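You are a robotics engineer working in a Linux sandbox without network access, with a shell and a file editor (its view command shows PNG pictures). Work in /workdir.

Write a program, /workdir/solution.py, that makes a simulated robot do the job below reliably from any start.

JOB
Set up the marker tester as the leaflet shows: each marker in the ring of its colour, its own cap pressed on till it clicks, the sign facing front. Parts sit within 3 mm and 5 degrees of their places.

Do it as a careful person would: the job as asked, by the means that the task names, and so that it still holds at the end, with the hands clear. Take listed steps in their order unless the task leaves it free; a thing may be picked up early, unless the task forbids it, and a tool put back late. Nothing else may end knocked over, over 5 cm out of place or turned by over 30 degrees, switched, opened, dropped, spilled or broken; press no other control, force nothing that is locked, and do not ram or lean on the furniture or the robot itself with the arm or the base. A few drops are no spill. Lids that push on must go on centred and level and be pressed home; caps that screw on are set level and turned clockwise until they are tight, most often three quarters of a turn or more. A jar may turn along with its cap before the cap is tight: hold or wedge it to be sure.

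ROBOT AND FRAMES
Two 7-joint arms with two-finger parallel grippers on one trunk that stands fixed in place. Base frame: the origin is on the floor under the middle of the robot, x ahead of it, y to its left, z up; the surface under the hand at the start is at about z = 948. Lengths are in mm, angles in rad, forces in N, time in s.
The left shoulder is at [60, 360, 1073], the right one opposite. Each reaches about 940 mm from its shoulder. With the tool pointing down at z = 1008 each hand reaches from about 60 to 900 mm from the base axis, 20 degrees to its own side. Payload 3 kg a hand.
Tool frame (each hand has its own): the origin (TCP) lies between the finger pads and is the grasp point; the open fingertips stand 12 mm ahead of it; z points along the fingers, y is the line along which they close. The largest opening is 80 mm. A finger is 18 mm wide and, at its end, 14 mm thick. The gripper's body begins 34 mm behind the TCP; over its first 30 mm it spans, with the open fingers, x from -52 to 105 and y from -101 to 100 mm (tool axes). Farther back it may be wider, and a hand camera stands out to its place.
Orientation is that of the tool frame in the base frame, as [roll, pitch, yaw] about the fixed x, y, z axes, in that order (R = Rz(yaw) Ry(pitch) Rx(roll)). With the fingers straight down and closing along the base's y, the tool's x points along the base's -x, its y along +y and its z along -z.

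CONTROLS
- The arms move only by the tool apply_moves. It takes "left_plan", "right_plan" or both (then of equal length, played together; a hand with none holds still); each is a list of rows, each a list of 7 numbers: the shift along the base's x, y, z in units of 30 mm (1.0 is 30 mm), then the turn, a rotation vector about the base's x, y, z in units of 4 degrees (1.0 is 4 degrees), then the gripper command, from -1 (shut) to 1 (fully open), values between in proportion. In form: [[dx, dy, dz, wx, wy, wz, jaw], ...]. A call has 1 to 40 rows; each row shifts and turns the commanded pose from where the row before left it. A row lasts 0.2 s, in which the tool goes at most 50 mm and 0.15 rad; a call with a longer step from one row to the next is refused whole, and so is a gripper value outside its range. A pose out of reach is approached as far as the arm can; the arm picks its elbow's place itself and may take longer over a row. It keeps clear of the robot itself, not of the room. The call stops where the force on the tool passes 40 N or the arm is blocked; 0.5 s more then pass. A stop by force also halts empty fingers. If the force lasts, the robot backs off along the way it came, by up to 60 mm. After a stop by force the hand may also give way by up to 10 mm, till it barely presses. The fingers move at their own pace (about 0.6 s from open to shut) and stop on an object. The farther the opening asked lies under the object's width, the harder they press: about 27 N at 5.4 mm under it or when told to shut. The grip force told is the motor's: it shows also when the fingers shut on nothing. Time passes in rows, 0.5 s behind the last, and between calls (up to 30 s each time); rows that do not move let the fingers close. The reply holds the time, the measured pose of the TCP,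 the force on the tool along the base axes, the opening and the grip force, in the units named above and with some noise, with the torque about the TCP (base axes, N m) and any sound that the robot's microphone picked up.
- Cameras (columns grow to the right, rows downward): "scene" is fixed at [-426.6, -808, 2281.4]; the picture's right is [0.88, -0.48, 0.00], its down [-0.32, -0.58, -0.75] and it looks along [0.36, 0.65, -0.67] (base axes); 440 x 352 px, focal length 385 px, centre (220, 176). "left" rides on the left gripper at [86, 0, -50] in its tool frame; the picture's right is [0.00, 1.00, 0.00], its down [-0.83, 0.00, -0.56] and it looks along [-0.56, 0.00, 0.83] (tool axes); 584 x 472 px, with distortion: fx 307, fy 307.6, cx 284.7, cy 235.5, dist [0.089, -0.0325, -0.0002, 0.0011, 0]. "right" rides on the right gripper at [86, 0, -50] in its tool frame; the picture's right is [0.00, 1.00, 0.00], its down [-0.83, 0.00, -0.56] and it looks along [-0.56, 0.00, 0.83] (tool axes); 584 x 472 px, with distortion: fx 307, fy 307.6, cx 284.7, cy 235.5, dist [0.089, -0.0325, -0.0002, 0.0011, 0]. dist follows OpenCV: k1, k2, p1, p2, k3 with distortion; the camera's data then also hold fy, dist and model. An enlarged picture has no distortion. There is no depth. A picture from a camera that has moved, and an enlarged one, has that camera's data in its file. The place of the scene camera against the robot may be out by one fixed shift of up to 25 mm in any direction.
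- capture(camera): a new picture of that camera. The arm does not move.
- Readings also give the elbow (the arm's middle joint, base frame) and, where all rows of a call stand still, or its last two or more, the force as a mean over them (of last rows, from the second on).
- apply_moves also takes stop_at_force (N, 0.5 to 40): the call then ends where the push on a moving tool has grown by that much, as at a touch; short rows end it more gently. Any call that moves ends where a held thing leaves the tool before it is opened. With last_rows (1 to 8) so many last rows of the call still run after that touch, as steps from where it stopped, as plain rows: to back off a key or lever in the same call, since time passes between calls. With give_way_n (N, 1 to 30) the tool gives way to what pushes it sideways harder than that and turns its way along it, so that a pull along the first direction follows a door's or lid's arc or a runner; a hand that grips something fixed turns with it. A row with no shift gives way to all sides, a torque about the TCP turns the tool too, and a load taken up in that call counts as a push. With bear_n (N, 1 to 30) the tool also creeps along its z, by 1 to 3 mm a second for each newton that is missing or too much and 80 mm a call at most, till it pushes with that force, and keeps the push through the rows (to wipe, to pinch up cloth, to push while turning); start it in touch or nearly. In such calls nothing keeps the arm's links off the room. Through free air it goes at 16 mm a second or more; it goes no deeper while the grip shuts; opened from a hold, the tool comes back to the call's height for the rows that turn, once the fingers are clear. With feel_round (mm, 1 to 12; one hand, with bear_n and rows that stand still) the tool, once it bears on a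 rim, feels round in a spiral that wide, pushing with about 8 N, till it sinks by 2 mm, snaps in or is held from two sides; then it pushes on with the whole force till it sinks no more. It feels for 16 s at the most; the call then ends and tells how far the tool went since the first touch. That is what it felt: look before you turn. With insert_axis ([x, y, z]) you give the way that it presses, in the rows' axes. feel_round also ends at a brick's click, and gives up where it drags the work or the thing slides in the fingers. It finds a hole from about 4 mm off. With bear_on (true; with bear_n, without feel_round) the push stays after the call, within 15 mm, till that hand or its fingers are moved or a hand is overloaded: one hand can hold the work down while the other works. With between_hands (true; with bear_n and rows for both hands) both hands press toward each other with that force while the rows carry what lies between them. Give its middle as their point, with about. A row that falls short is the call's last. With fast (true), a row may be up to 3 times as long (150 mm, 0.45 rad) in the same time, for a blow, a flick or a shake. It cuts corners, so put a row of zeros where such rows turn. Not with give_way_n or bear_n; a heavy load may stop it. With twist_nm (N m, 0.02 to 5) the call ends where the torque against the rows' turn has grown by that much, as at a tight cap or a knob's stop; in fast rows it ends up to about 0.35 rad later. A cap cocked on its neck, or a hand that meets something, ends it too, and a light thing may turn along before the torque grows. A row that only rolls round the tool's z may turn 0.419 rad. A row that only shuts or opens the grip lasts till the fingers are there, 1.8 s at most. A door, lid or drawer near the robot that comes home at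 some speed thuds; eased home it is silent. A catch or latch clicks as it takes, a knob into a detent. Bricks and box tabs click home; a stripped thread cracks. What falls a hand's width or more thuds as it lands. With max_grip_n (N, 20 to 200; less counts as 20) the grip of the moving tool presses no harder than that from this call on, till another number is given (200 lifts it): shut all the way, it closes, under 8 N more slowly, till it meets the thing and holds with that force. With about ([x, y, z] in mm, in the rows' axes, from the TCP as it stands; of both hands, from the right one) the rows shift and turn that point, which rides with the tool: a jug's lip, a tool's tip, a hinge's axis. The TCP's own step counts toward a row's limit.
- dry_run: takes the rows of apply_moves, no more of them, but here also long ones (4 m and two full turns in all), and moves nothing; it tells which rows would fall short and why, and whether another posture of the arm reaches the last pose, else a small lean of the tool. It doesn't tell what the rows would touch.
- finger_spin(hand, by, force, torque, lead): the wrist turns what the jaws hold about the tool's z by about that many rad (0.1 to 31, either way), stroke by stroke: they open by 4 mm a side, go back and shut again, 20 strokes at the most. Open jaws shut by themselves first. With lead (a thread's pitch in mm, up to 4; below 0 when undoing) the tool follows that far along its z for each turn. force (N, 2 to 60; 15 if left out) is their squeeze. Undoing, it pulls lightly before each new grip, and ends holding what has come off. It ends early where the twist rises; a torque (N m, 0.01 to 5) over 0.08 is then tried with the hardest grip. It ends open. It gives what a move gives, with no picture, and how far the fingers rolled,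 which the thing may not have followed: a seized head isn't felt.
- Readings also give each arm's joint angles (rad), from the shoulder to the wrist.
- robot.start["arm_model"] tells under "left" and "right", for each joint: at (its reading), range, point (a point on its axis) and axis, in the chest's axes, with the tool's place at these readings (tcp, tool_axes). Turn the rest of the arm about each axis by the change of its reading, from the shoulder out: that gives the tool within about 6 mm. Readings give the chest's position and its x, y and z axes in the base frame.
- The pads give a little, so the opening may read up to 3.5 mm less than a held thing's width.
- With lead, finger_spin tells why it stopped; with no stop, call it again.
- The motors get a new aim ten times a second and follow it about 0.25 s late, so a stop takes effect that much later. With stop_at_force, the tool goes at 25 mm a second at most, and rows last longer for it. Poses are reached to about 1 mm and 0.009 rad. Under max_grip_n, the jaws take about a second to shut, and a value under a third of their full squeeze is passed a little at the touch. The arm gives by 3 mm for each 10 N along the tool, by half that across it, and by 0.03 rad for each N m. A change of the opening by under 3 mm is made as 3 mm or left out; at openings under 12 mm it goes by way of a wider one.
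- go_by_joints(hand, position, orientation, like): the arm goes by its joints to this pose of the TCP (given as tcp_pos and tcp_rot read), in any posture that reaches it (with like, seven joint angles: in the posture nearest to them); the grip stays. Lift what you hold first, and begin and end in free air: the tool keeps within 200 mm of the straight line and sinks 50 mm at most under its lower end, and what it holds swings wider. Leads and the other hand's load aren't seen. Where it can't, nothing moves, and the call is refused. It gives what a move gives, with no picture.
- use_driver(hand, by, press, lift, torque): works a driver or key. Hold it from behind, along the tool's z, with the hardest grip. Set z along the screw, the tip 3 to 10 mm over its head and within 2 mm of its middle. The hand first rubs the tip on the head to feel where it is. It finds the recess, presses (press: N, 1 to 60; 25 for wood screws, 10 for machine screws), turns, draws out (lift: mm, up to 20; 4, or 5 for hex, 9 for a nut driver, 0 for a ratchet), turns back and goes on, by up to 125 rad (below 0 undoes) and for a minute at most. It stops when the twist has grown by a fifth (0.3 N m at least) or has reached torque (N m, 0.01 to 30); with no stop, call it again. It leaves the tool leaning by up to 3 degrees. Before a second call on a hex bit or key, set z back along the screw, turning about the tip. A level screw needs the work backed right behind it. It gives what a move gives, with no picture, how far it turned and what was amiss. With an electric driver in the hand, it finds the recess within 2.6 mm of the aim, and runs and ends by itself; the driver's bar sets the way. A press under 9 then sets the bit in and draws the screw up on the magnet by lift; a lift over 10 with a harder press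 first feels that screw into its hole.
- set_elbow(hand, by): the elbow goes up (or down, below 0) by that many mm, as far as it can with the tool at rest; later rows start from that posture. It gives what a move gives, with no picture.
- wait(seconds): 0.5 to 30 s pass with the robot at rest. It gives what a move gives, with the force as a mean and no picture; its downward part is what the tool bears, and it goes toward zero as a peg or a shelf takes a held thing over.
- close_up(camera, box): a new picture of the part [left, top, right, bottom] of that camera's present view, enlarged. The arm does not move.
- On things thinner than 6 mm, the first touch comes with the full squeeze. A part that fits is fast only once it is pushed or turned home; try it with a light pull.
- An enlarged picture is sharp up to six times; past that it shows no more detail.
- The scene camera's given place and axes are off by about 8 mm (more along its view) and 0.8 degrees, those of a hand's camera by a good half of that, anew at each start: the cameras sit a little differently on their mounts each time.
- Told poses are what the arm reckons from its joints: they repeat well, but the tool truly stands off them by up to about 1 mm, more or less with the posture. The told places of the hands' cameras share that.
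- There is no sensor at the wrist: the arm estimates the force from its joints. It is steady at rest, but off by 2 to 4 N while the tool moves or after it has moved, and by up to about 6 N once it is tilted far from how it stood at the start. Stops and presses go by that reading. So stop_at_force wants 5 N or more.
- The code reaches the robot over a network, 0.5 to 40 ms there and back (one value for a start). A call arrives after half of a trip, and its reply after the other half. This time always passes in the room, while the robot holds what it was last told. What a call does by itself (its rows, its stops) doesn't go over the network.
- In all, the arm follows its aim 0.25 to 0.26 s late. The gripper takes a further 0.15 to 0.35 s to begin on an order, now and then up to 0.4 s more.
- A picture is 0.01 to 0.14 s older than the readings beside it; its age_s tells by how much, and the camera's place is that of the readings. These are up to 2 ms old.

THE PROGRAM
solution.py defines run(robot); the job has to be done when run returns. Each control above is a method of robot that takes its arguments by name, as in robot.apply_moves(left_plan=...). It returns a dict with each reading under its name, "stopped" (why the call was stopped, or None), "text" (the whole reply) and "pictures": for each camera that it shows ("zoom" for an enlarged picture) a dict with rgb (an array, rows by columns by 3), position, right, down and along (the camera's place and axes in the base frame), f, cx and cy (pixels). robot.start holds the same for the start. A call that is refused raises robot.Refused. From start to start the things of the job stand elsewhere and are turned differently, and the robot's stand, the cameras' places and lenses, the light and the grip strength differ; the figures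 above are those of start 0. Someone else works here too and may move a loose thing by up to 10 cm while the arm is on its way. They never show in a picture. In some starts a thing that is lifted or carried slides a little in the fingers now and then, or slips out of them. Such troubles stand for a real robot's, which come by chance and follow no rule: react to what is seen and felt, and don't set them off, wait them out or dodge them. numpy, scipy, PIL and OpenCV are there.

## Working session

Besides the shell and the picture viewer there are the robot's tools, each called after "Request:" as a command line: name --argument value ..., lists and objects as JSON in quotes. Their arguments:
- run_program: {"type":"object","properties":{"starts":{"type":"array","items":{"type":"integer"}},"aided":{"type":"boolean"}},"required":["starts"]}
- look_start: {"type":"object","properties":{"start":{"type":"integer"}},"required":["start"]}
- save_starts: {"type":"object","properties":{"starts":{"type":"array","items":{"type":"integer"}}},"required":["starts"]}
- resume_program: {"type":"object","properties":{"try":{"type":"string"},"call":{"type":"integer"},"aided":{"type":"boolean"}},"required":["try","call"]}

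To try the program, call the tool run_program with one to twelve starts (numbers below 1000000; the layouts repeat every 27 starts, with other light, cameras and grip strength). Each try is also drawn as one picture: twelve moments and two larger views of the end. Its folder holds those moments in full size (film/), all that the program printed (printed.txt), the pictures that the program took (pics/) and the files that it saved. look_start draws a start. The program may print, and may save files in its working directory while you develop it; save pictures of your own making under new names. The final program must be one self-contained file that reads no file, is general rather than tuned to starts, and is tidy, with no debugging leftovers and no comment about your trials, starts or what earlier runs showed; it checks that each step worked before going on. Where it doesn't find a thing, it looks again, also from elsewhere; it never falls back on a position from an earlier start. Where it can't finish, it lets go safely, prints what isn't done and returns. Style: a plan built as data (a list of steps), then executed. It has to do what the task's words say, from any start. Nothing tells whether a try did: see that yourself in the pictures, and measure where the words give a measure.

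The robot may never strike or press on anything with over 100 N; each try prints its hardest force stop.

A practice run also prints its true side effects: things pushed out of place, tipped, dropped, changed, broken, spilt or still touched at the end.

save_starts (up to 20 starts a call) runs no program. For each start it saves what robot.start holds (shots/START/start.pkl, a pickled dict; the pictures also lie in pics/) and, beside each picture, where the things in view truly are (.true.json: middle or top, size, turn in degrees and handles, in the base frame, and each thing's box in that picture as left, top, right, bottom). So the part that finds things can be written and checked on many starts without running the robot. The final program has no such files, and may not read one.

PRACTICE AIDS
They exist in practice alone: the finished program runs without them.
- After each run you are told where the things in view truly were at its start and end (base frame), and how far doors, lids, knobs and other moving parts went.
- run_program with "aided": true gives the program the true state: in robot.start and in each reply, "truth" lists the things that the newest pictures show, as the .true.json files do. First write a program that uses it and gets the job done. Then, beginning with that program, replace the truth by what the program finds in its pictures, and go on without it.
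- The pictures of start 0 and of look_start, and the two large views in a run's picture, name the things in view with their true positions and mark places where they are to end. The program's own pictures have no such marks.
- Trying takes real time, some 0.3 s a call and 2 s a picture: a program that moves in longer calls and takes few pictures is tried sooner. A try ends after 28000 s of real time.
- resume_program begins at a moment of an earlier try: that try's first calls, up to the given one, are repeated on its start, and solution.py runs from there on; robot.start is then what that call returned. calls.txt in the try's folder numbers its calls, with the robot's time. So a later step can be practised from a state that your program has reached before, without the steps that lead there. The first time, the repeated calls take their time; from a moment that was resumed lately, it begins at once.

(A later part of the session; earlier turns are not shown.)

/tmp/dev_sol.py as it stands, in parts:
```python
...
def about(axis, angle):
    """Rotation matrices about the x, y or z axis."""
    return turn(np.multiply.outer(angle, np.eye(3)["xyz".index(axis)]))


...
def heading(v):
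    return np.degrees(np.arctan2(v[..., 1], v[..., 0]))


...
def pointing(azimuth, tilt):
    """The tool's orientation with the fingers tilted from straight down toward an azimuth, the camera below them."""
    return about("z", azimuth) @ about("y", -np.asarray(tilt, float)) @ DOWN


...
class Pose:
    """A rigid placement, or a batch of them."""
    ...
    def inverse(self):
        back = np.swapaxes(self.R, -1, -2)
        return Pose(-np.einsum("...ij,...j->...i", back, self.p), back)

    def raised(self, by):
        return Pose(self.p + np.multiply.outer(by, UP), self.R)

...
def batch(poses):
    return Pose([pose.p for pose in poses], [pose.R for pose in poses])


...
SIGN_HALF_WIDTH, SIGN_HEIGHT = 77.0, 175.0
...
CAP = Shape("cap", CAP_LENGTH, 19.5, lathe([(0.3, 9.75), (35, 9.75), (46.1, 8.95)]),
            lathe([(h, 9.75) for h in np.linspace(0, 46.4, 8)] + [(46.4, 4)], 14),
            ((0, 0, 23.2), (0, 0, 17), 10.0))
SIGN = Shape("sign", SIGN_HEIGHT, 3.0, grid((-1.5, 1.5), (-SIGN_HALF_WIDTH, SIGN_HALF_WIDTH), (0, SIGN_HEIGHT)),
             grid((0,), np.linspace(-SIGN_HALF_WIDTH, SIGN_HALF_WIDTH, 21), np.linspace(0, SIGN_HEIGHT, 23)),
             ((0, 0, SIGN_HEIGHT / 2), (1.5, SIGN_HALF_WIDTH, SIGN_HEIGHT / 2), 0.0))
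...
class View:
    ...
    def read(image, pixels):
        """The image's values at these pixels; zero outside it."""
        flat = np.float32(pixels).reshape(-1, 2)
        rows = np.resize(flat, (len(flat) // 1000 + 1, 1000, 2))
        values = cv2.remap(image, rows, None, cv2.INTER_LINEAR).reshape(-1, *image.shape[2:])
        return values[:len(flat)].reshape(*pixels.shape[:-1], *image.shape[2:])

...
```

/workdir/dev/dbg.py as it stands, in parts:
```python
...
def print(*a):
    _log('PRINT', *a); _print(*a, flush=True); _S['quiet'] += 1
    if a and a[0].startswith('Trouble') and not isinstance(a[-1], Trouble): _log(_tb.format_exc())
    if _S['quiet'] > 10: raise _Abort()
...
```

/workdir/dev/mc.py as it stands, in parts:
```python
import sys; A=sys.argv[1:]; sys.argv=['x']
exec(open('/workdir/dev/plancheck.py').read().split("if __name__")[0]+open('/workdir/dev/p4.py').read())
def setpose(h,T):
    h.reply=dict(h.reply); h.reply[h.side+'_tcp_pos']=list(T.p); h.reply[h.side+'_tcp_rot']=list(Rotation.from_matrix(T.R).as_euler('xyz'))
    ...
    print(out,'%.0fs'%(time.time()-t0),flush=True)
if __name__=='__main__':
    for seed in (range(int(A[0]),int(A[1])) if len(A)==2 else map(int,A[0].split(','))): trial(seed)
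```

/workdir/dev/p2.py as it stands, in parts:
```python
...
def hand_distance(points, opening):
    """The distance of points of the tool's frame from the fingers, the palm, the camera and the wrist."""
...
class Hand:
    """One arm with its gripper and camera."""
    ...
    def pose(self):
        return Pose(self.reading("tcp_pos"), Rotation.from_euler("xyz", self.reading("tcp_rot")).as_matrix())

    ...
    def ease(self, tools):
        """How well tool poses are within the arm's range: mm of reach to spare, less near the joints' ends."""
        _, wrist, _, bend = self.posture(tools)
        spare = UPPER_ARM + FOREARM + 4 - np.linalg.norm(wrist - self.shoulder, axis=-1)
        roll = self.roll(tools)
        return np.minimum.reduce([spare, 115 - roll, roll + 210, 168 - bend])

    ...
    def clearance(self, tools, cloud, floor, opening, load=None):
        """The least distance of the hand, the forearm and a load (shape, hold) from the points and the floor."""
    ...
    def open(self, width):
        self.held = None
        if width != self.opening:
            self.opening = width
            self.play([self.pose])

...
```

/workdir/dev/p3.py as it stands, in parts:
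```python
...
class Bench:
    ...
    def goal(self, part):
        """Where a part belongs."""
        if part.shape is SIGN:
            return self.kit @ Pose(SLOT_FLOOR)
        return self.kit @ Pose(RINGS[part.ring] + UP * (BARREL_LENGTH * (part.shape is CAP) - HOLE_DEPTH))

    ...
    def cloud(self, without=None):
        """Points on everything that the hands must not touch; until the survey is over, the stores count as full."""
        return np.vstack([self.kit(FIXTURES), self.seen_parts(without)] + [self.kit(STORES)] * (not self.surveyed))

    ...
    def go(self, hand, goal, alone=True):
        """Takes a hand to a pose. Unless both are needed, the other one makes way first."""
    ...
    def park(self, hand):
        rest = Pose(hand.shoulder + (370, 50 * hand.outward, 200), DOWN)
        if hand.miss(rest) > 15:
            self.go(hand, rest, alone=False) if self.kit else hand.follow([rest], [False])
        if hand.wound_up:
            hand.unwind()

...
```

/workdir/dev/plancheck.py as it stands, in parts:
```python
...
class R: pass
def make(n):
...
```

```bash
cd /workdir; sed -n '/\[  320  353\]/,/\[  369  414\]/p' runs/026_start71/log.txt | grep -v "fit f" | cut -c1-230 | head -40; echo; sed -n '/\[  834  919\]/,$p' runs/026_start82/log.txt | grep -v "fit f" | cut -c1-230 | head -60
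```

```text
[  320  353]    choose_transfer -> blue cap final=False right cost 24.7 open 31 pick [789.2 -65.8 977.2] az 146 tilt 9 place [606.8  89.5 977.2] az 166 tilt 10
[  342  368]    accept -> (np.True_, 'blue cap at [793.2 -68.8 968.2] tilt 90.0 head 135 err [ 0.2 -0.8  0.2] (tilt 90 yaw 135.0)')
[  346  370]    feel -> touched=False off [0.4 0.  0.3] F [0.7, 0.6, 0.0]
[  347  371]    grip -> opening 18.4 at [789.6 -66.2 977.2] off [ 0.3  0.1 -0. ] elbow [357.9, -279.0, 1180.0] call 264
[  348  382] PRINT Trouble: the right hand found no route
[  348  414]    stopped: stopped in row 13 (right hand): the force on the tool changed by as much as was asked; the commanded pose now  call 266
[  369  414]    feel -> touched=True off [ 0.4  0.1 74.7] F [0.3, 0.7, -0.1]

[  834  919]    put_in_place -> DONE red cap at [ 707.3  211.8 1083.3] tilt 0.0 head 0 err [ -2.7  -1.2 -44.7] (tilt 1 yaw -88.0)
[  834  919] put_in_place sign call 559
[  834  919]    choose_transfer -> sign final=True right cost 13.9 open 24 pick [ 689.4 -121.4 1122.9] az -5 tilt 80 place [ 789.3   94.8 1158.6] az 90 tilt 80
[  844  927]     set_elbow right q [-1.415, -0.955, 1.614, 1.834, 2.813, 0.038, -1.831] elbow [84.0, -43.1, 1146.0] -> [100.9, -91.0, 1252.9] tcp moved 0.8
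[  847  929]     set_elbow right q [-1.415, -0.953, 1.614, 1.834, 2.812, 0.038, -1.827] elbow [100.9, -91.0, 1252.9] -> [100.9, -91.0, 1252.9] tcp moved 0.1
[  848  930]     set_elbow right q [-1.419, -0.944, 1.616, 1.829, 2.84, 0.035, -1.866] elbow [100.0, -86.9, 1248.0] -> [102.2, -92.0, 1255.0] tcp moved 0.4
[  852  931]    feel -> touched=False off [ 0.5  0.3 -0.2] F [-1.5, 0.4, 0.9]
[  853  933]    grip -> opening 3.1 at [ 690.  -121.1 1122.6] off [ 0.6  0.3 -0.3] elbow [95.1, -55.0, 1186.1] call 571
[  855  937]     set_elbow right q [-1.417, -0.958, 1.613, 1.831, 2.838, 0.033, -1.847] elbow [91.0, -63.0, 1205.0] -> [102.0, -90.1, 1252.0] tcp moved 0.1
[  859  944]     set_elbow right q [-2.047, -0.318, 2.541, 1.546, 2.33, -0.297, -2.11] elbow [176.1, -237.1, 1351.9] -> [176.1, -235.8, 1352.0] tcp moved 0.4
[  862  947]     set_elbow right q [-2.419, -0.346, 2.876, 1.335, 2.831, -0.391, -2.766] elbow [210.8, -255.9, 1343.1] -> [210.8, -255.9, 1343.1] tcp moved 0.0
[  864  949]     set_elbow right q [-2.405, -0.353, 2.868, 1.326, 2.82, -0.401, -2.759] elbow [210.9, -253.0, 1342.0] -> [210.9, -253.0, 1342.0] tcp moved 0.5
[  865  952]     set_elbow right q [-2.416, -0.353, 2.878, 1.323, 2.84, -0.4, -2.786] elbow [212.0, -254.0, 1342.1] -> [212.0, -254.0, 1342.1] tcp moved 0.3
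[  867  954]     set_elbow right q [-2.409, -0.354, 2.873, 1.321, 2.836, -0.401, -2.779] elbow [212.0, -253.1, 1341.9] -> [212.0, -253.1, 1341.9] tcp moved 0.3
[  868  956]     set_elbow right q [-2.403, -0.354, 2.869, 1.325, 2.833, -0.4, -2.773] elbow [211.0, -252.9, 1342.1] -> [211.0, -252.9, 1342.1] tcp moved 0.2
[  870  959]     set_elbow right q [-2.405, -0.353, 2.873, 1.326, 2.833, -0.396, -2.78] elbow [211.0, -252.9, 1342.1] -> [211.0, -252.9, 1342.1] tcp moved 0.3
[  871  961]     set_elbow right q [-2.402, -0.356, 2.871, 1.323, 2.831, -0.398, -2.777] elbow [211.1, -252.0, 1341.2] -> [211.1, -252.0, 1341.2] tcp moved 0.2
[  872  961] PRINT Trouble: the right hand did not get where it was sent
[  875  966]     set_elbow right q [-1.417, -0.944, 1.618, 1.831, 2.824, 0.038, -1.864] elbow [102.1, -92.4, 1254.9] -> [102.1, -92.4, 1254.9] tcp moved 0.3
[  878  970]    feel -> touched=False off [0.5 0.3 0.7] F [-2.2, 1.3, 3.8]
[  881  974]     set_elbow right q [-1.424, -0.948, 1.616, 1.822, 2.875, 0.031, -1.913] elbow [92.1, -63.2, 1206.0] -> [104.0, -92.1, 1255.0] tcp moved 0.1
[  887  978]     set_elbow right q [-0.658, -0.6, 0.361, 2.082, 0.202, 1.63, -0.342] elbow [26.9, -192.0, 1350.9] -> [-12.9, -266.9, 1377.2] tcp moved 0.6
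[  890  980]     set_elbow right q [-0.442, -0.571, 0.213, 2.091, 0.115, 1.613, -0.262] elbow [-14.8, -266.1, 1377.1] -> [-26.0, -300.0, 1381.9] tcp moved 0.3
[  891  980] put_in_place sign call 602
[  894  982]     set_elbow right q [-0.014, 0.417, 0.723, 1.351, -0.723, 1.559, 1.618] elbow [257.1, -321.1, 1331.1] -> [245.1, -308.0, 1337.0] tcp moved 1.0
[  897  984]     set_elbow right q [0.387, 0.63, 0.351, 0.993, -0.738, 1.634, 1.717] elbow [291.9, -251.1, 1276.0] -> [280.1, -240.0, 1283.0] tcp moved 0.6
[  900  986]    look -> v68 right [ 713.   -49.  1170.7] az -60 tilt 31 elbow [279.0, -240.0, 1283.0] dz 3 q [0.389, 0.628, 0.351]
[  902  988]    look -> v69 right [ 648.4  -81.2 1191.5] az -20 tilt 31 elbow [158.0, -314.1, 1381.0] dz 1 q [0.099, 0.089, 0.452]
[  902  988]    sight_sign -> sign at [ 755.4 -119.4 1047. ] tilt 0.0 head 39 err [-0.6  0.6  1. ] (tilt 0 yaw -90.0)
[  902  988]    find_sign -> sign at [ 755.4 -119.4 1047. ] tilt 0.0 head 39 err [-0.6  0.6  1. ] (tilt 0 yaw -90.0) faces 90
[  902  988]    choose_transfer -> sign final=True right cost 12.9 open 24 pick [ 690.4 -119.4 1122.6] az 0 tilt 80 place [ 789.3   94.8 1158.6] az 90 tilt 80
[  910  994]     set_elbow right q [1.553, 0.564, -1.148, 2.171, 0.63, -0.546, 0.056] elbow [114.2, -109.9, 1276.9] -> [139.0, -163.9, 1322.1] tcp moved 0.3
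[  912  995]     set_elbow right q [1.506, 0.522, -1.075, 2.157, 0.689, -0.571, -0.037] elbow [139.0, -163.9, 1322.1] -> [144.9, -174.1, 1326.9] tcp moved 0.3
[  916  997]    feel -> touched=False off [-0.1 -0.3  0.1] F [0.2, 0.6, -0.1]
[  917  999]    grip -> opening 3.1 at [ 690.4 -119.8 1122.9] off [ 0.  -0.4  0.3] elbow [140.1, -127.9, 1288.0] call 620
[  918 1003]     set_elbow right q [1.557, 0.564, -1.152, 2.169, 0.639, -0.536, 0.044] elbow [124.9, -141.0, 1306.9] -> [138.2, -164.2, 1322.1] tcp moved 0.2
[  923 1011]     set_elbow right q [1.534, 0.305, -1.316, 2.007, -0.667, -0.166, 0.874] elbow [137.1, -233.0, 1364.0] -> [144.1, -248.1, 1368.0] tcp moved 0.6
[  928 1017]     set_elbow right q [0.227, 0.199, 0.265, 1.833, 0.288, 0.119, -0.421] elbow [191.9, -307.2, 1366.9] -> [191.9, -307.2, 1366.9] tcp moved 0.1
[  934 1027]     set_elbow right q [0.086, 0.593, 0.489, 1.192, 0.864, 0.801, -1.302] elbow [301.8, -318.0, 1288.9] -> [292.9, -301.1, 1293.9] tcp moved 1.1
[  940 1035]     set_elbow right q [0.103, 0.949, 0.628, 0.833, 0.929, 1.005, -1.576] elbow [349.0, -281.0, 1203.0] -> [349.0, -281.0, 1203.0] tcp moved 0.4
[  947 1044]    look -> v70 left [ 709.5  323.2 1274.8] az -70 tilt 31 elbow [204.0, 361.0, 1365.9] dz 1 q [0.169, 0.206, -0.309]
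[  950 1049]    look -> v71 left [ 604.4  218.3 1275.2] az -20 tilt 31 elbow [48.9, 366.0, 1399.0] dz 0 q [0.279, -0.291, -0.033]
[  950 1049]    track_stand -> True kit [739.01, 160.18, 960.38] yaw -0.12 truth [([741.0, 160.0, 986.0], -90.0)]
[  950 1050]    sight_sign -> sign at [ 787.4  161.  1127.5] tilt 0.3 head -68 err [-1.6 -0.   0.5] (tilt 0 yaw 0.0)
[  951 1053]     set_elbow right q [0.108, 0.949, 0.625, 0.824, 0.92, 1.009, -1.573] elbow [349.1, -280.0, 1201.9] -> [349.1, -280.0, 1201.9] tcp moved 0.0
[  953 1056]     set_elbow right q [0.106, 0.949, 0.625, 0.827, 0.922, 1.007, -1.574] elbow [349.1, -280.0, 1201.9] -> [349.1, -280.0, 1201.9] tcp moved 0.0
[  957 1061]    feel -> touched=False off [0.4 0.2 1.4] F [2.6, 0.6, 5.5]
[  964 1070]    look -> v72 left [ 715.9  303.9 1229.9] az -70 tilt 31 elbow [203.9, 355.0, 1366.2] dz 1 q [0.195, 0.204, -0.284]
[  966 1073]    look -> v73 left [ 636.9  235.1 1230.1] az -30 tilt 31 elbow [83.0, 364.1, 1399.0] dz -0 q [0.314, -0.19, -0.127]
[  966 1073]    track_stand -> True kit [739.5, 159.34, 960.13] yaw -0.16 truth [([741.0, 160.0, 986.0], -90.0)]
[  966 1073]    sight_sign -> sign at [ 787.4  159.3 1082.1] tilt 0.9 head 178 err [-0.6 -0.7  1.1] (tilt 1 yaw 0.0)
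[  968 1075]     set_elbow right q [0.213, 0.876, 0.356, 0.866, 1.168, 1.061, -1.621] elbow [345.9, -286.1, 1212.0] -> [339.9, -269.9, 1215.8] tcp moved 1.3
[  969 1075]    put_in_place -> DONE sign at [ 787.4  159.3 1082.1] tilt 0.9 head 178 err [-0.6 -0.7  1.1] (tilt 1 yaw 0.0)
[  980 1082] PRINT The marker tester is set up.
```

```bash
cd /workdir; grep -B6 "not where it was" runs/026_start76/log.txt | cut -c1-200; grep -c set_elbow runs/026_*/log.txt; grep -c go_by runs/026_*/log.txt
```

```text
[  392  440]     set_elbow left q [0.019, 0.319, 0.009, 1.934, -0.733, 0.026, 0.749] elbow [237.1, 355.9, 1346.8] -> [237.1, 355.9, 1346.8] tcp moved 0.1
[  396  444]     set_elbow left q [0.131, 0.002, -0.059, 2.286, -0.665, -0.002, 0.667] elbow [143.1, 354.0, 1389.1] -> [143.1, 354.0, 1389.1] tcp moved 0.4
[  400  448]     set_elbow left q [-0.052, 0.126, 0.372, 2.18, 0.134, -0.03, -0.188] elbow [177.1, 335.8, 1377.0] -> [177.1, 335.8, 1377.0] tcp moved 0.3
[  400  448] sight_held_rod pad at 78.0
[  400  449]       fit f101 v[47] red q0.84 m0.26 shift [ 0.6  0.4 -0.9] turn [ 0.1 -0.   0. ]
[  400  449]       fit f102 v[47] red q0.00 m1.00 shift [0. 0. 0.] turn [0. 0. 0.]
[  400  449] PRINT Trouble: the place for the red marker is not where it was
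runs/026_start56/log.txt:28
runs/026_start71/log.txt:35
runs/026_start72/log.txt:55
runs/026_start73/log.txt:40
runs/026_start76/log.txt:39
runs/026_start78/log.txt:28
runs/026_start81/log.txt:20
runs/026_start82/log.txt:78
runs/026_start83/log.txt:41
runs/026_start86/log.txt:39
runs/026_start89/log.txt:39
runs/026_start94/log.txt:31
runs/026_start56/log.txt:0
runs/026_start71/log.txt:0
runs/026_start72/log.txt:1
runs/026_start73/log.txt:0
runs/026_start76/log.txt:1
runs/026_start78/log.txt:0
runs/026_start81/log.txt:0
runs/026_start82/log.txt:0
runs/026_start83/log.txt:0
runs/026_start86/log.txt:1
runs/026_start89/log.txt:0
runs/026_start94/log.txt:0
```

```bash
cd /workdir; for s in 73 94 76 86 56 71; do echo == $s; sed -n '/put_in_place sign/,$p' runs/026_start$s/log.txt | grep "right q\|grip ->\|choose" | cut -c1-170 | head -8; done; echo; grep "right" runs/026_start82/log.txt | grep -v "fit f" | sed -n '/\[  7[0-9][0-9]/,/\[  844/p' | cut -c1-200 | tail -8
```

```text
== 73
[  614  669]    choose_transfer -> sign final=True right cost 13.9 open 24 pick [ 689.8 -122.7 1121.2] az -5 tilt 80 place [ 789.9   95.  1157.5] az 90 tilt 80
[  622  676]     set_elbow right q [-1.613, -0.536, 2.025, 2.176, 0.644, -0.567, 0.037] elbow [113.1, -107.1, 1273.0] -> [141.9, -170.8, 1325.8] tcp moved 0.5
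[  625  677]     set_elbow right q [-1.613, -0.539, 2.025, 2.175, 0.646, -0.565, 0.04] elbow [142.1, -169.9, 1325.0] -> [142.1, -169.9, 1325.0] tcp moved 0.1
[  627  678]     set_elbow right q [-1.609, -0.545, 2.019, 2.171, 0.646, -0.56, 0.035] elbow [142.2, -168.9, 1325.1] -> [142.2, -168.9, 1325.1] tcp moved 0.1
[  628  679]     set_elbow right q [-1.613, -0.539, 2.023, 2.175, 0.644, -0.565, 0.042] elbow [142.0, -170.1, 1326.1] -> [142.0, -170.1, 1326.1] tcp moved 0.1
[  633  683]    grip -> opening 3.0 at [ 689.9 -123.2 1120.8] off [ 0.1 -0.5 -0.4] elbow [134.0, -113.0, 1273.9] call 457
[  635  690]     set_elbow right q [-1.573, -0.586, 1.955, 2.19, 0.578, -0.55, 0.14] elbow [120.0, -127.0, 1293.9] -> [136.9, -159.0, 1318.9] tcp moved 0.6
[  642  700]     set_elbow right q [-2.309, -0.204, 2.786, 1.812, 0.707, 0.15, -0.721] elbow [175.9, -276.1, 1366.9] -> [175.9, -276.1, 1366.9] tcp moved 0.4
== 94
[  664  733]    choose_transfer -> sign final=True right cost 14.0 open 24 pick [ 689.9 -122.3 1121.1] az -5 tilt 80 place [ 790.1   94.8 1157.1] az 90 tilt 80
[  673  740]     set_elbow right q [-1.576, -0.572, 1.96, 2.192, 0.572, -0.546, 0.129] elbow [116.0, -117.2, 1284.0] -> [137.1, -163.1, 1322.0] tcp moved 0.3
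[  676  742]     set_elbow right q [-1.62, -0.541, 2.03, 2.173, 0.637, -0.572, 0.04] elbow [137.1, -160.8, 1320.2] -> [143.0, -169.0, 1325.1] tcp moved 0.3
[  678  743]     set_elbow right q [-1.614, -0.534, 2.026, 2.176, 0.635, -0.564, 0.038] elbow [143.0, -171.1, 1326.2] -> [143.0, -171.1, 1326.2] tcp moved 0.0
[  683  746]    grip -> opening 2.9 at [ 690.1 -122.4 1121.1] off [ 0.2 -0.1  0. ] elbow [138.9, -122.9, 1282.8] call 459
[  684  751]     set_elbow right q [-1.621, -0.529, 2.04, 2.168, 0.665, -0.564, 0.007] elbow [123.1, -136.0, 1302.8] -> [143.1, -171.9, 1327.2] tcp moved 1.0
[  689  759]     set_elbow right q [-1.634, -0.312, 1.808, 1.955, -0.99, -0.162, 1.206] elbow [137.1, -232.1, 1363.1] -> [147.1, -249.8, 1368.0] tcp moved 0.9
[  694  765]     set_elbow right q [-2.398, -0.201, 2.875, 1.817, 0.616, 0.143, -0.648] elbow [179.1, -281.0, 1367.1] -> [178.1, -281.0, 1366.9] tcp moved 0.1
== 76
[  628  697]    choose_transfer -> sign final=True right cost 11.6 open 24 pick [ 689.7 -171.6 1121.3] az -2 tilt 70 place [ 790.2   45.  1157.7] az 90 tilt 70
[  637  703]     set_elbow right q [-1.581, -0.347, 1.965, 2.227, 0.672, -0.407, -0.166] elbow [121.1, -187.9, 1343.9] -> [137.9, -222.8, 1359.0] tcp moved 0.2
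[  639  705]     set_elbow right q [-1.799, -0.258, 2.253, 2.169, 0.894, -0.466, -0.457] elbow [136.8, -222.9, 1358.8] -> [151.9, -247.1, 1364.9] tcp moved 0.5
[  641  706]     set_elbow right q [-1.792, -0.257, 2.246, 2.169, 0.899, -0.454, -0.466] elbow [151.0, -247.0, 1365.9] -> [151.0, -247.0, 1365.9] tcp moved 0.1
[  643  707]     set_elbow right q [-1.789, -0.264, 2.243, 2.169, 0.906, -0.464, -0.466] elbow [152.2, -245.0, 1365.1] -> [152.2, -245.0, 1365.1] tcp moved 0.2
[  647  710]    grip -> opening 2.9 at [ 689.3 -172.2 1121.4] off [-0.4 -0.6  0.1] elbow [168.9, -237.1, 1355.0] call 468
[  649  714]     set_elbow right q [-1.752, -0.264, 2.197, 2.187, 0.855, -0.452, -0.408] elbow [149.1, -245.0, 1366.1] -> [149.1, -245.0, 1366.1] tcp moved 0.1
[  653  722]     set_elbow right q [-1.463, -0.176, 1.794, 2.072, 0.271, 0.017, -0.122] elbow [113.0, -207.0, 1356.1] -> [131.9, -278.1, 1381.0] tcp moved 0.3
== 86
[  685  764]    choose_transfer -> sign final=True right cost 11.6 open 24 pick [ 689.3 -172.  1120.7] az -2 tilt 70 place [ 790.    45.  1157.4] az 90 tilt 70
[  693  770]     set_elbow right q [-1.574, -0.346, 1.958, 2.229, 0.672, -0.407, -0.166] elbow [119.2, -172.2, 1332.8] -> [136.9, -223.9, 1360.3] tcp moved 0.6
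[  696  772]     set_elbow right q [-1.738, -0.274, 2.18, 2.183, 0.86, -0.454, -0.405] elbow [136.9, -222.9, 1360.0] -> [149.0, -241.8, 1364.0] tcp moved 0.3
[  701  775]    grip -> opening 3.0 at [ 689.2 -171.6 1120.5] off [-0.1  0.4 -0.2] elbow [166.1, -230.0, 1353.0] call 481
[  702  779]     set_elbow right q [-1.686, -0.295, 2.117, 2.19, 0.843, -0.436, -0.377] elbow [144.9, -236.0, 1363.0] -> [144.9, -236.0, 1363.0] tcp moved 0.1
[  706  786]     set_elbow right q [-1.429, -0.218, 1.763, 2.061, 0.396, 0.031, -0.215] elbow [112.3, -200.0, 1352.9] -> [128.1, -266.0, 1377.9] tcp moved 0.5
[  714  797]     set_elbow right q [-2.428, -0.314, 2.731, 1.517, 0.923, 0.764, -1.086] elbow [204.1, -252.0, 1345.1] -> [209.9, -273.9, 1350.0] tcp moved 1.0
[  718  803]     set_elbow right q [-2.562, -0.579, 2.74, 1.121, 1.244, 1.171, -1.365] elbow [272.0, -239.0, 1290.0] -> [275.9, -257.1, 1296.1] tcp moved 0.4
== 56
[  569  629]    choose_transfer -> sign final=True right cost 9.2 open 24 pick [ 690.  -272.2 1121.4] az -1 tilt 55 place [ 789.8  -55.2 1157.6] az 90 tilt 55
[  576  634]     set_elbow right q [0.101, -0.033, -0.007, 2.183, -0.981, 0.101, 1.066] elbow [132.0, -353.0, 1392.1] -> [132.0, -353.0, 1392.1] tcp moved 0.3
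[  578  635]     set_elbow right q [0.07, -0.042, -0.04, 2.206, -1.002, 0.026, 1.028] elbow [129.0, -359.0, 1391.9] -> [129.0, -359.0, 1391.9] tcp moved 0.1
[  580  637]     set_elbow right q [0.073, -0.04, -0.044, 2.208, -0.967, 0.019, 0.988] elbow [129.9, -359.0, 1391.9] -> [129.9, -359.0, 1391.9] tcp moved 0.2
[  581  638]     set_elbow right q [0.07, -0.042, -0.04, 2.206, -1.002, 0.026, 1.028] elbow [129.0, -359.0, 1392.0] -> [129.0, -359.0, 1392.0] tcp moved 0.1
[  586  642]    grip -> opening 3.1 at [ 689.3 -272.8 1121. ] off [-0.7 -0.6 -0.4] elbow [153.8, -360.0, 1385.8] call 427
[  588  646]     set_elbow right q [0.065, -0.045, -0.031, 2.222, -0.906, 0.017, 0.937] elbow [128.0, -358.1, 1392.2] -> [128.0, -358.1, 1392.2] tcp moved 0.3
== 71
[  790  940]    choose_transfer -> sign final=True right cost 9.9 open 24 pick [ 689.9 -222.6 1120.8] az -2 tilt 60 place [ 790.3   -5.9 1156.4] az 90 tilt 60
[  804  950]    grip -> opening 3.0 at [ 689.8 -222.5 1121.2] off [-0.1  0.1  0.4] elbow [159.0, -347.0, 1383.9] call 533

[  717  800]     set_elbow right q [0.288, 0.478, 0.4, 1.527, -0.225, 0.476, 0.042] elbow [268.0, -284.0, 1313.0] -> [255.0, -269.0, 1318.1] tcp moved 0.2
[  735  821]    look -> v64 right [ 627.6   57.4 1170.3] az -40 tilt 31 elbow [210.1, -216.1, 1324.9] dz 0 q [0.759, 0.436, 0.019]
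[  743  828]     set_elbow right q [0.375, -0.604, -0.347, 2.091, -0.194, 1.623, 0.073] elbow [-34.0, -452.0, 1371.8] -> [-37.0, -429.2, 1377.0] tcp moved 0.7
[  834  919]    choose_transfer -> sign final=True right cost 13.9 open 24 pick [ 689.4 -121.4 1122.9] az -5 tilt 80 place [ 789.3   94.8 1158.6] az 90 tilt 80
[  844  927]     set_elbow right q [-1.415, -0.955, 1.614, 1.834, 2.813, 0.038, -1.831] elbow [84.0, -43.1, 1146.0] -> [100.9, -91.0, 1252.9] tcp moved 0.8
```

View /workdir/runs/026_start76/f102.jpg

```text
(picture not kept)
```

```bash
cd /workdir; cat > /tmp/t.py <<'EOF'
import sys; sys.argv=['x']
exec(open('/workdir/dev/plancheck.py').read().split("if __name__")[0])
for n in (13,5,0):
    b=make(n); sign=b.parts[SIGN,None]
    for p in b.parts.values():
        if p is not sign: p.pose=b.goal(p)
    h=b.right; print('Y',b.kit.p[1])
    for height in (163,140,120,100,85):
        row=''
        for tilt in (40,45,50,55,60,65,70,80):
            tool=Pose((0,-(SIGN_HALF_WIDTH-12),height),pointing(90,tilt)); P=b.goal(sign)@tool; K=sign.pose@tool
            ok=hand_distance(tool.inverse()(SIGN.surface),80).min()
            row+=' | t%d e%3d/%3d r%2d/%2d s%2d'%(tilt,h.ease(P.raised(45)),h.ease(P.raised(28)),h.clearance(batch([P]),b.cloud(sign),959,24)[0],h.clearance(batch([K]),b.cloud(sign),959,24)[0],ok)
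        print(height,row)
EOF
python3 /tmp/t.py
```

```text
Y 160.0
163  | t40 e-37/-32 r18/30 s17 | t45 e-29/-23 r17/30 s17 | t50 e-20/-15 r17/30 s17 | t55 e-13/ -8 r18/30 s17 | t60 e -6/ -1 r18/30 s17 | t65 e  0/  4 r18/30 s18 | t70 e  5/  8 r19/30 s18 | t80 e 12/ 15 r21/30 s20
140  | t40 e-30/-25 r 0/30 s 0 | t45 e-21/-16 r 0/30 s 0 | t50 e-13/ -9 r 0/30 s 2 | t55 e -6/ -2 r 0/30 s 4 | t60 e  0/  3 r 0/30 s 7 | t65 e  5/  8 r 0/30 s10 | t70 e  9/ 12 r 0/30 s13 | t80 e 16/ 18 r 0/30 s18
120  | t40 e-24/-19 r 0/30 s-3 | t45 e-16/-11 r 0/30 s-2 | t50 e -8/ -4 r 0/30 s 0 | t55 e -1/  2 r 0/30 s 3 | t60 e  4/  7 r 0/30 s 7 | t65 e  9/ 11 r-1/30 s10 | t70 e 12/ 15 r-1/30 s13 | t80 e 18/ 20 r 0/17 s18
100  | t40 e-18/-14 r 0/30 s-13 | t45 e-10/ -6 r 0/30 s-10 | t50 e -3/  0 r 0/30 s-7 | t55 e  2/  6 r 0/30 s-3 | t60 e  8/ 10 r 0/30 s 1 | t65 e 12/ 14 r-1/24 s 6 | t70 e 15/ 17 r-1/14 s12 | t80 e 21/ 22 r 0/-2 s18
85  | t40 e-14/-10 r-1/30 s-12 | t45 e -7/ -3 r-1/30 s-10 | t50 e  0/  3 r 0/30 s-6 | t55 e  5/  8 r 0/30 s-2 | t60 e 10/ 12 r 0/19 s 1 | t65 e 14/ 16 r 0/ 9 s 6 | t70 e 17/ 19 r 0/ 0 s12 | t80 e 22/ 23 r 0/-17 s18
Y 110.0
163  | t40 e-20/-14 r18/30 s17 | t45 e-11/ -6 r17/30 s17 | t50 e -3/  1 r17/30 s17 | t55 e  3/  7 r18/30 s17 | t60 e  9/ 13 r18/30 s17 | t65 e 14/ 17 r18/30 s18 | t70 e 18/ 22 r19/30 s18 | t80 e 26/ 29 r21/30 s20
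140  | t40 e-12/ -7 r 0/30 s 0 | t45 e -4/  0 r 0/30 s 0 | t50 e  3/  7 r 0/30 s 2 | t55 e  9/ 12 r 0/30 s 4 | t60 e 14/ 17 r 0/30 s 7 | t65 e 19/ 22 r 0/30 s10 | t70 e 23/ 26 r 0/30 s13 | t80 e 29/ 32 r 0/30 s18
120  | t40 e -6/ -1 r 0/30 s-3 | t45 e  1/  5 r 0/30 s-2 | t50 e  8/ 11 r 0/30 s 0 | t55 e 13/ 17 r 0/30 s 3 | t60 e 18/ 21 r 0/30 s 7 | t65 e 22/ 25 r-1/30 s10 | t70 e 26/ 29 r-1/30 s13 | t80 e 32/ 34 r 0/17 s18
100  | t40 e  0/  4 r 0/30 s-13 | t45 e  6/ 10 r 0/30 s-10 | t50 e 12/ 15 r 0/30 s-7 | t55 e 17/ 20 r 0/30 s-3 | t60 e 22/ 25 r 0/30 s 1 | t65 e 26/ 28 r-1/24 s 6 | t70 e 29/ 31 r-1/14 s12 | t80 e 35/ 36 r 0/-2 s18
85  | t40 e  3/  7 r-1/30 s-12 | t45 e  9/ 13 r-1/30 s-10 | t50 e 15/ 18 r 0/30 s-6 | t55 e 20/ 23 r 0/30 s-2 | t60 e 24/ 27 r 0/19 s 1 | t65 e 28/ 30 r 0/ 9 s 6 | t70 e 31/ 33 r 0/ 0 s12 | t80 e 36/ 37 r 0/-17 s18
Y 60.0
163  | t40 e -5/  0 r18/30 s17 | t45 e  2/  7 r17/30 s17 | t50 e  9/ 13 r17/30 s17 | t55 e 15/ 19 r18/30 s17 | t60 e 20/ 24 r18/30 s17 | t65 e 25/ 29 r18/30 s18 | t70 e 29/ 33 r19/30 s18 | t80 e 37/ 40 r21/30 s20
140  | t40 e  2/  7 r 0/30 s 0 | t45 e  9/ 14 r 0/30 s 0 | t50 e 15/ 19 r 0/30 s 2 | t55 e 21/ 25 r 0/30 s 4 | t60 e 26/ 29 r 0/30 s 7 | t65 e 30/ 34 r 0/30 s10 | t70 e 34/ 37 r 0/30 s13 | t80 e 41/ 43 r 0/30 s18
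120  | t40 e  8/ 13 r 0/30 s-3 | t45 e 14/ 19 r 0/30 s-2 | t50 e 20/ 24 r 0/30 s 0 | t55 e 25/ 29 r 0/30 s 3 | t60 e 30/ 33 r 0/30 s 7 | t65 e 34/ 37 r-1/30 s10 | t70 e 38/ 40 r-1/30 s13 | t80 e 44/ 46 r 0/17 s18
100  | t40 e 14/ 18 r 0/30 s-13 | t45 e 19/ 23 r 0/30 s-10 | t50 e 25/ 29 r 0/30 s-7 | t55 e 30/ 33 r 0/30 s-3 | t60 e 34/ 37 r 0/30 s 1 | t65 e 38/ 40 r-1/24 s 6 | t70 e 41/ 43 r-1/14 s12 | t80 e 46/ 48 r 0/-2 s18
85  | t40 e 17/ 21 r-1/30 s-12 | t45 e 23/ 27 r-1/30 s-10 | t50 e 28/ 31 r 0/30 s-6 | t55 e 33/ 36 r 0/30 s-2 | t60 e 37/ 39 r 0/19 s 1 | t65 e 40/ 42 r 0/ 9 s 6 | t70 e 43/ 45 r 0/ 0 s12 | t80 e 48/ 49 r 0/-17 s18
```

```bash
cd /workdir; cat > /tmp/t.py <<'EOF'
import sys; sys.argv=['x']
exec(open('/workdir/dev/mc.py').read().replace("A=sys.argv[1:]","A=[]").split("if __name__=='__main__':\n    for seed")[0])
b=make(17); part=[p for p in b.parts.values() if p.shape is CAP and p.colour=='blue'][0]
for (shape,ring),p in b.parts.items():
    if shape is not SIGN and ring<3 and p is not part: p.pose=b.goal(p); p.done=True
h=b.right
for k in b.hands: b.park(k)
pick=Pose((789.2,-65.8,977.2),pointing(146,9)); place=Pose((606.8,89.5,977.2),pointing(166,10))
Rm=about('z',135)@about('y',90); part.pose=Pose(np.array((793.2,-68.8,968.5))-Rm[:,2]*23.2,Rm)
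rest=h.pose
for up in range(0,260,20): print(up,'ease %.0f room %.1f'%(h.ease(pick.raised(up)),h.clearance(batch([pick.raised(up)]),b.cloud(part),959,31)[0]))
keep=Hand.follow
def fol(s,st,*a,**k):
    print('   ',[(np.round(x.p).tolist(),round(float(heading(-x.R[:,0]))),round(float(np.degrees(np.arcsin(-x.R[2,0]))))) for x in st]); keep(s,st)
Hand.follow=fol
for seed in range(4):
    b.chance=np.random.default_rng(seed); h.held=None; setpose(h,rest); h.reply['right_opening']=31
    for goal in (pick.raised(45),place.raised(45)):
        t0=time.time()
        try: b.go(h,goal); print('ok %.1f'%(time.time()-t0))
        except NoRoute: print('FAIL %.1f'%(time.time()-t0))
        setpose(h,pick.raised(45)); h.held,h.hold=part,pick.inverse()@part.pose; h.reply['right_opening']=18.4
EOF
python3 /tmp/t.py
```

```text
0 ease -3 room -2.0
20 ease -7 room -1.1
40 ease -11 room 8.7
60 ease -15 room 16.3
80 ease -20 room 22.2
100 ease -26 room 22.7
120 ease -32 room 30.0
140 ease -38 room 30.0
160 ease -45 room 30.0
180 ease -53 room 30.0
200 ease -61 room 30.0
220 ease -69 room 30.0
240 ease -78 room 30.0
FAIL 0.1
FAIL 8.7
FAIL 0.1
FAIL 8.4
FAIL 0.0
FAIL 8.6
FAIL 0.1
FAIL 8.5
```

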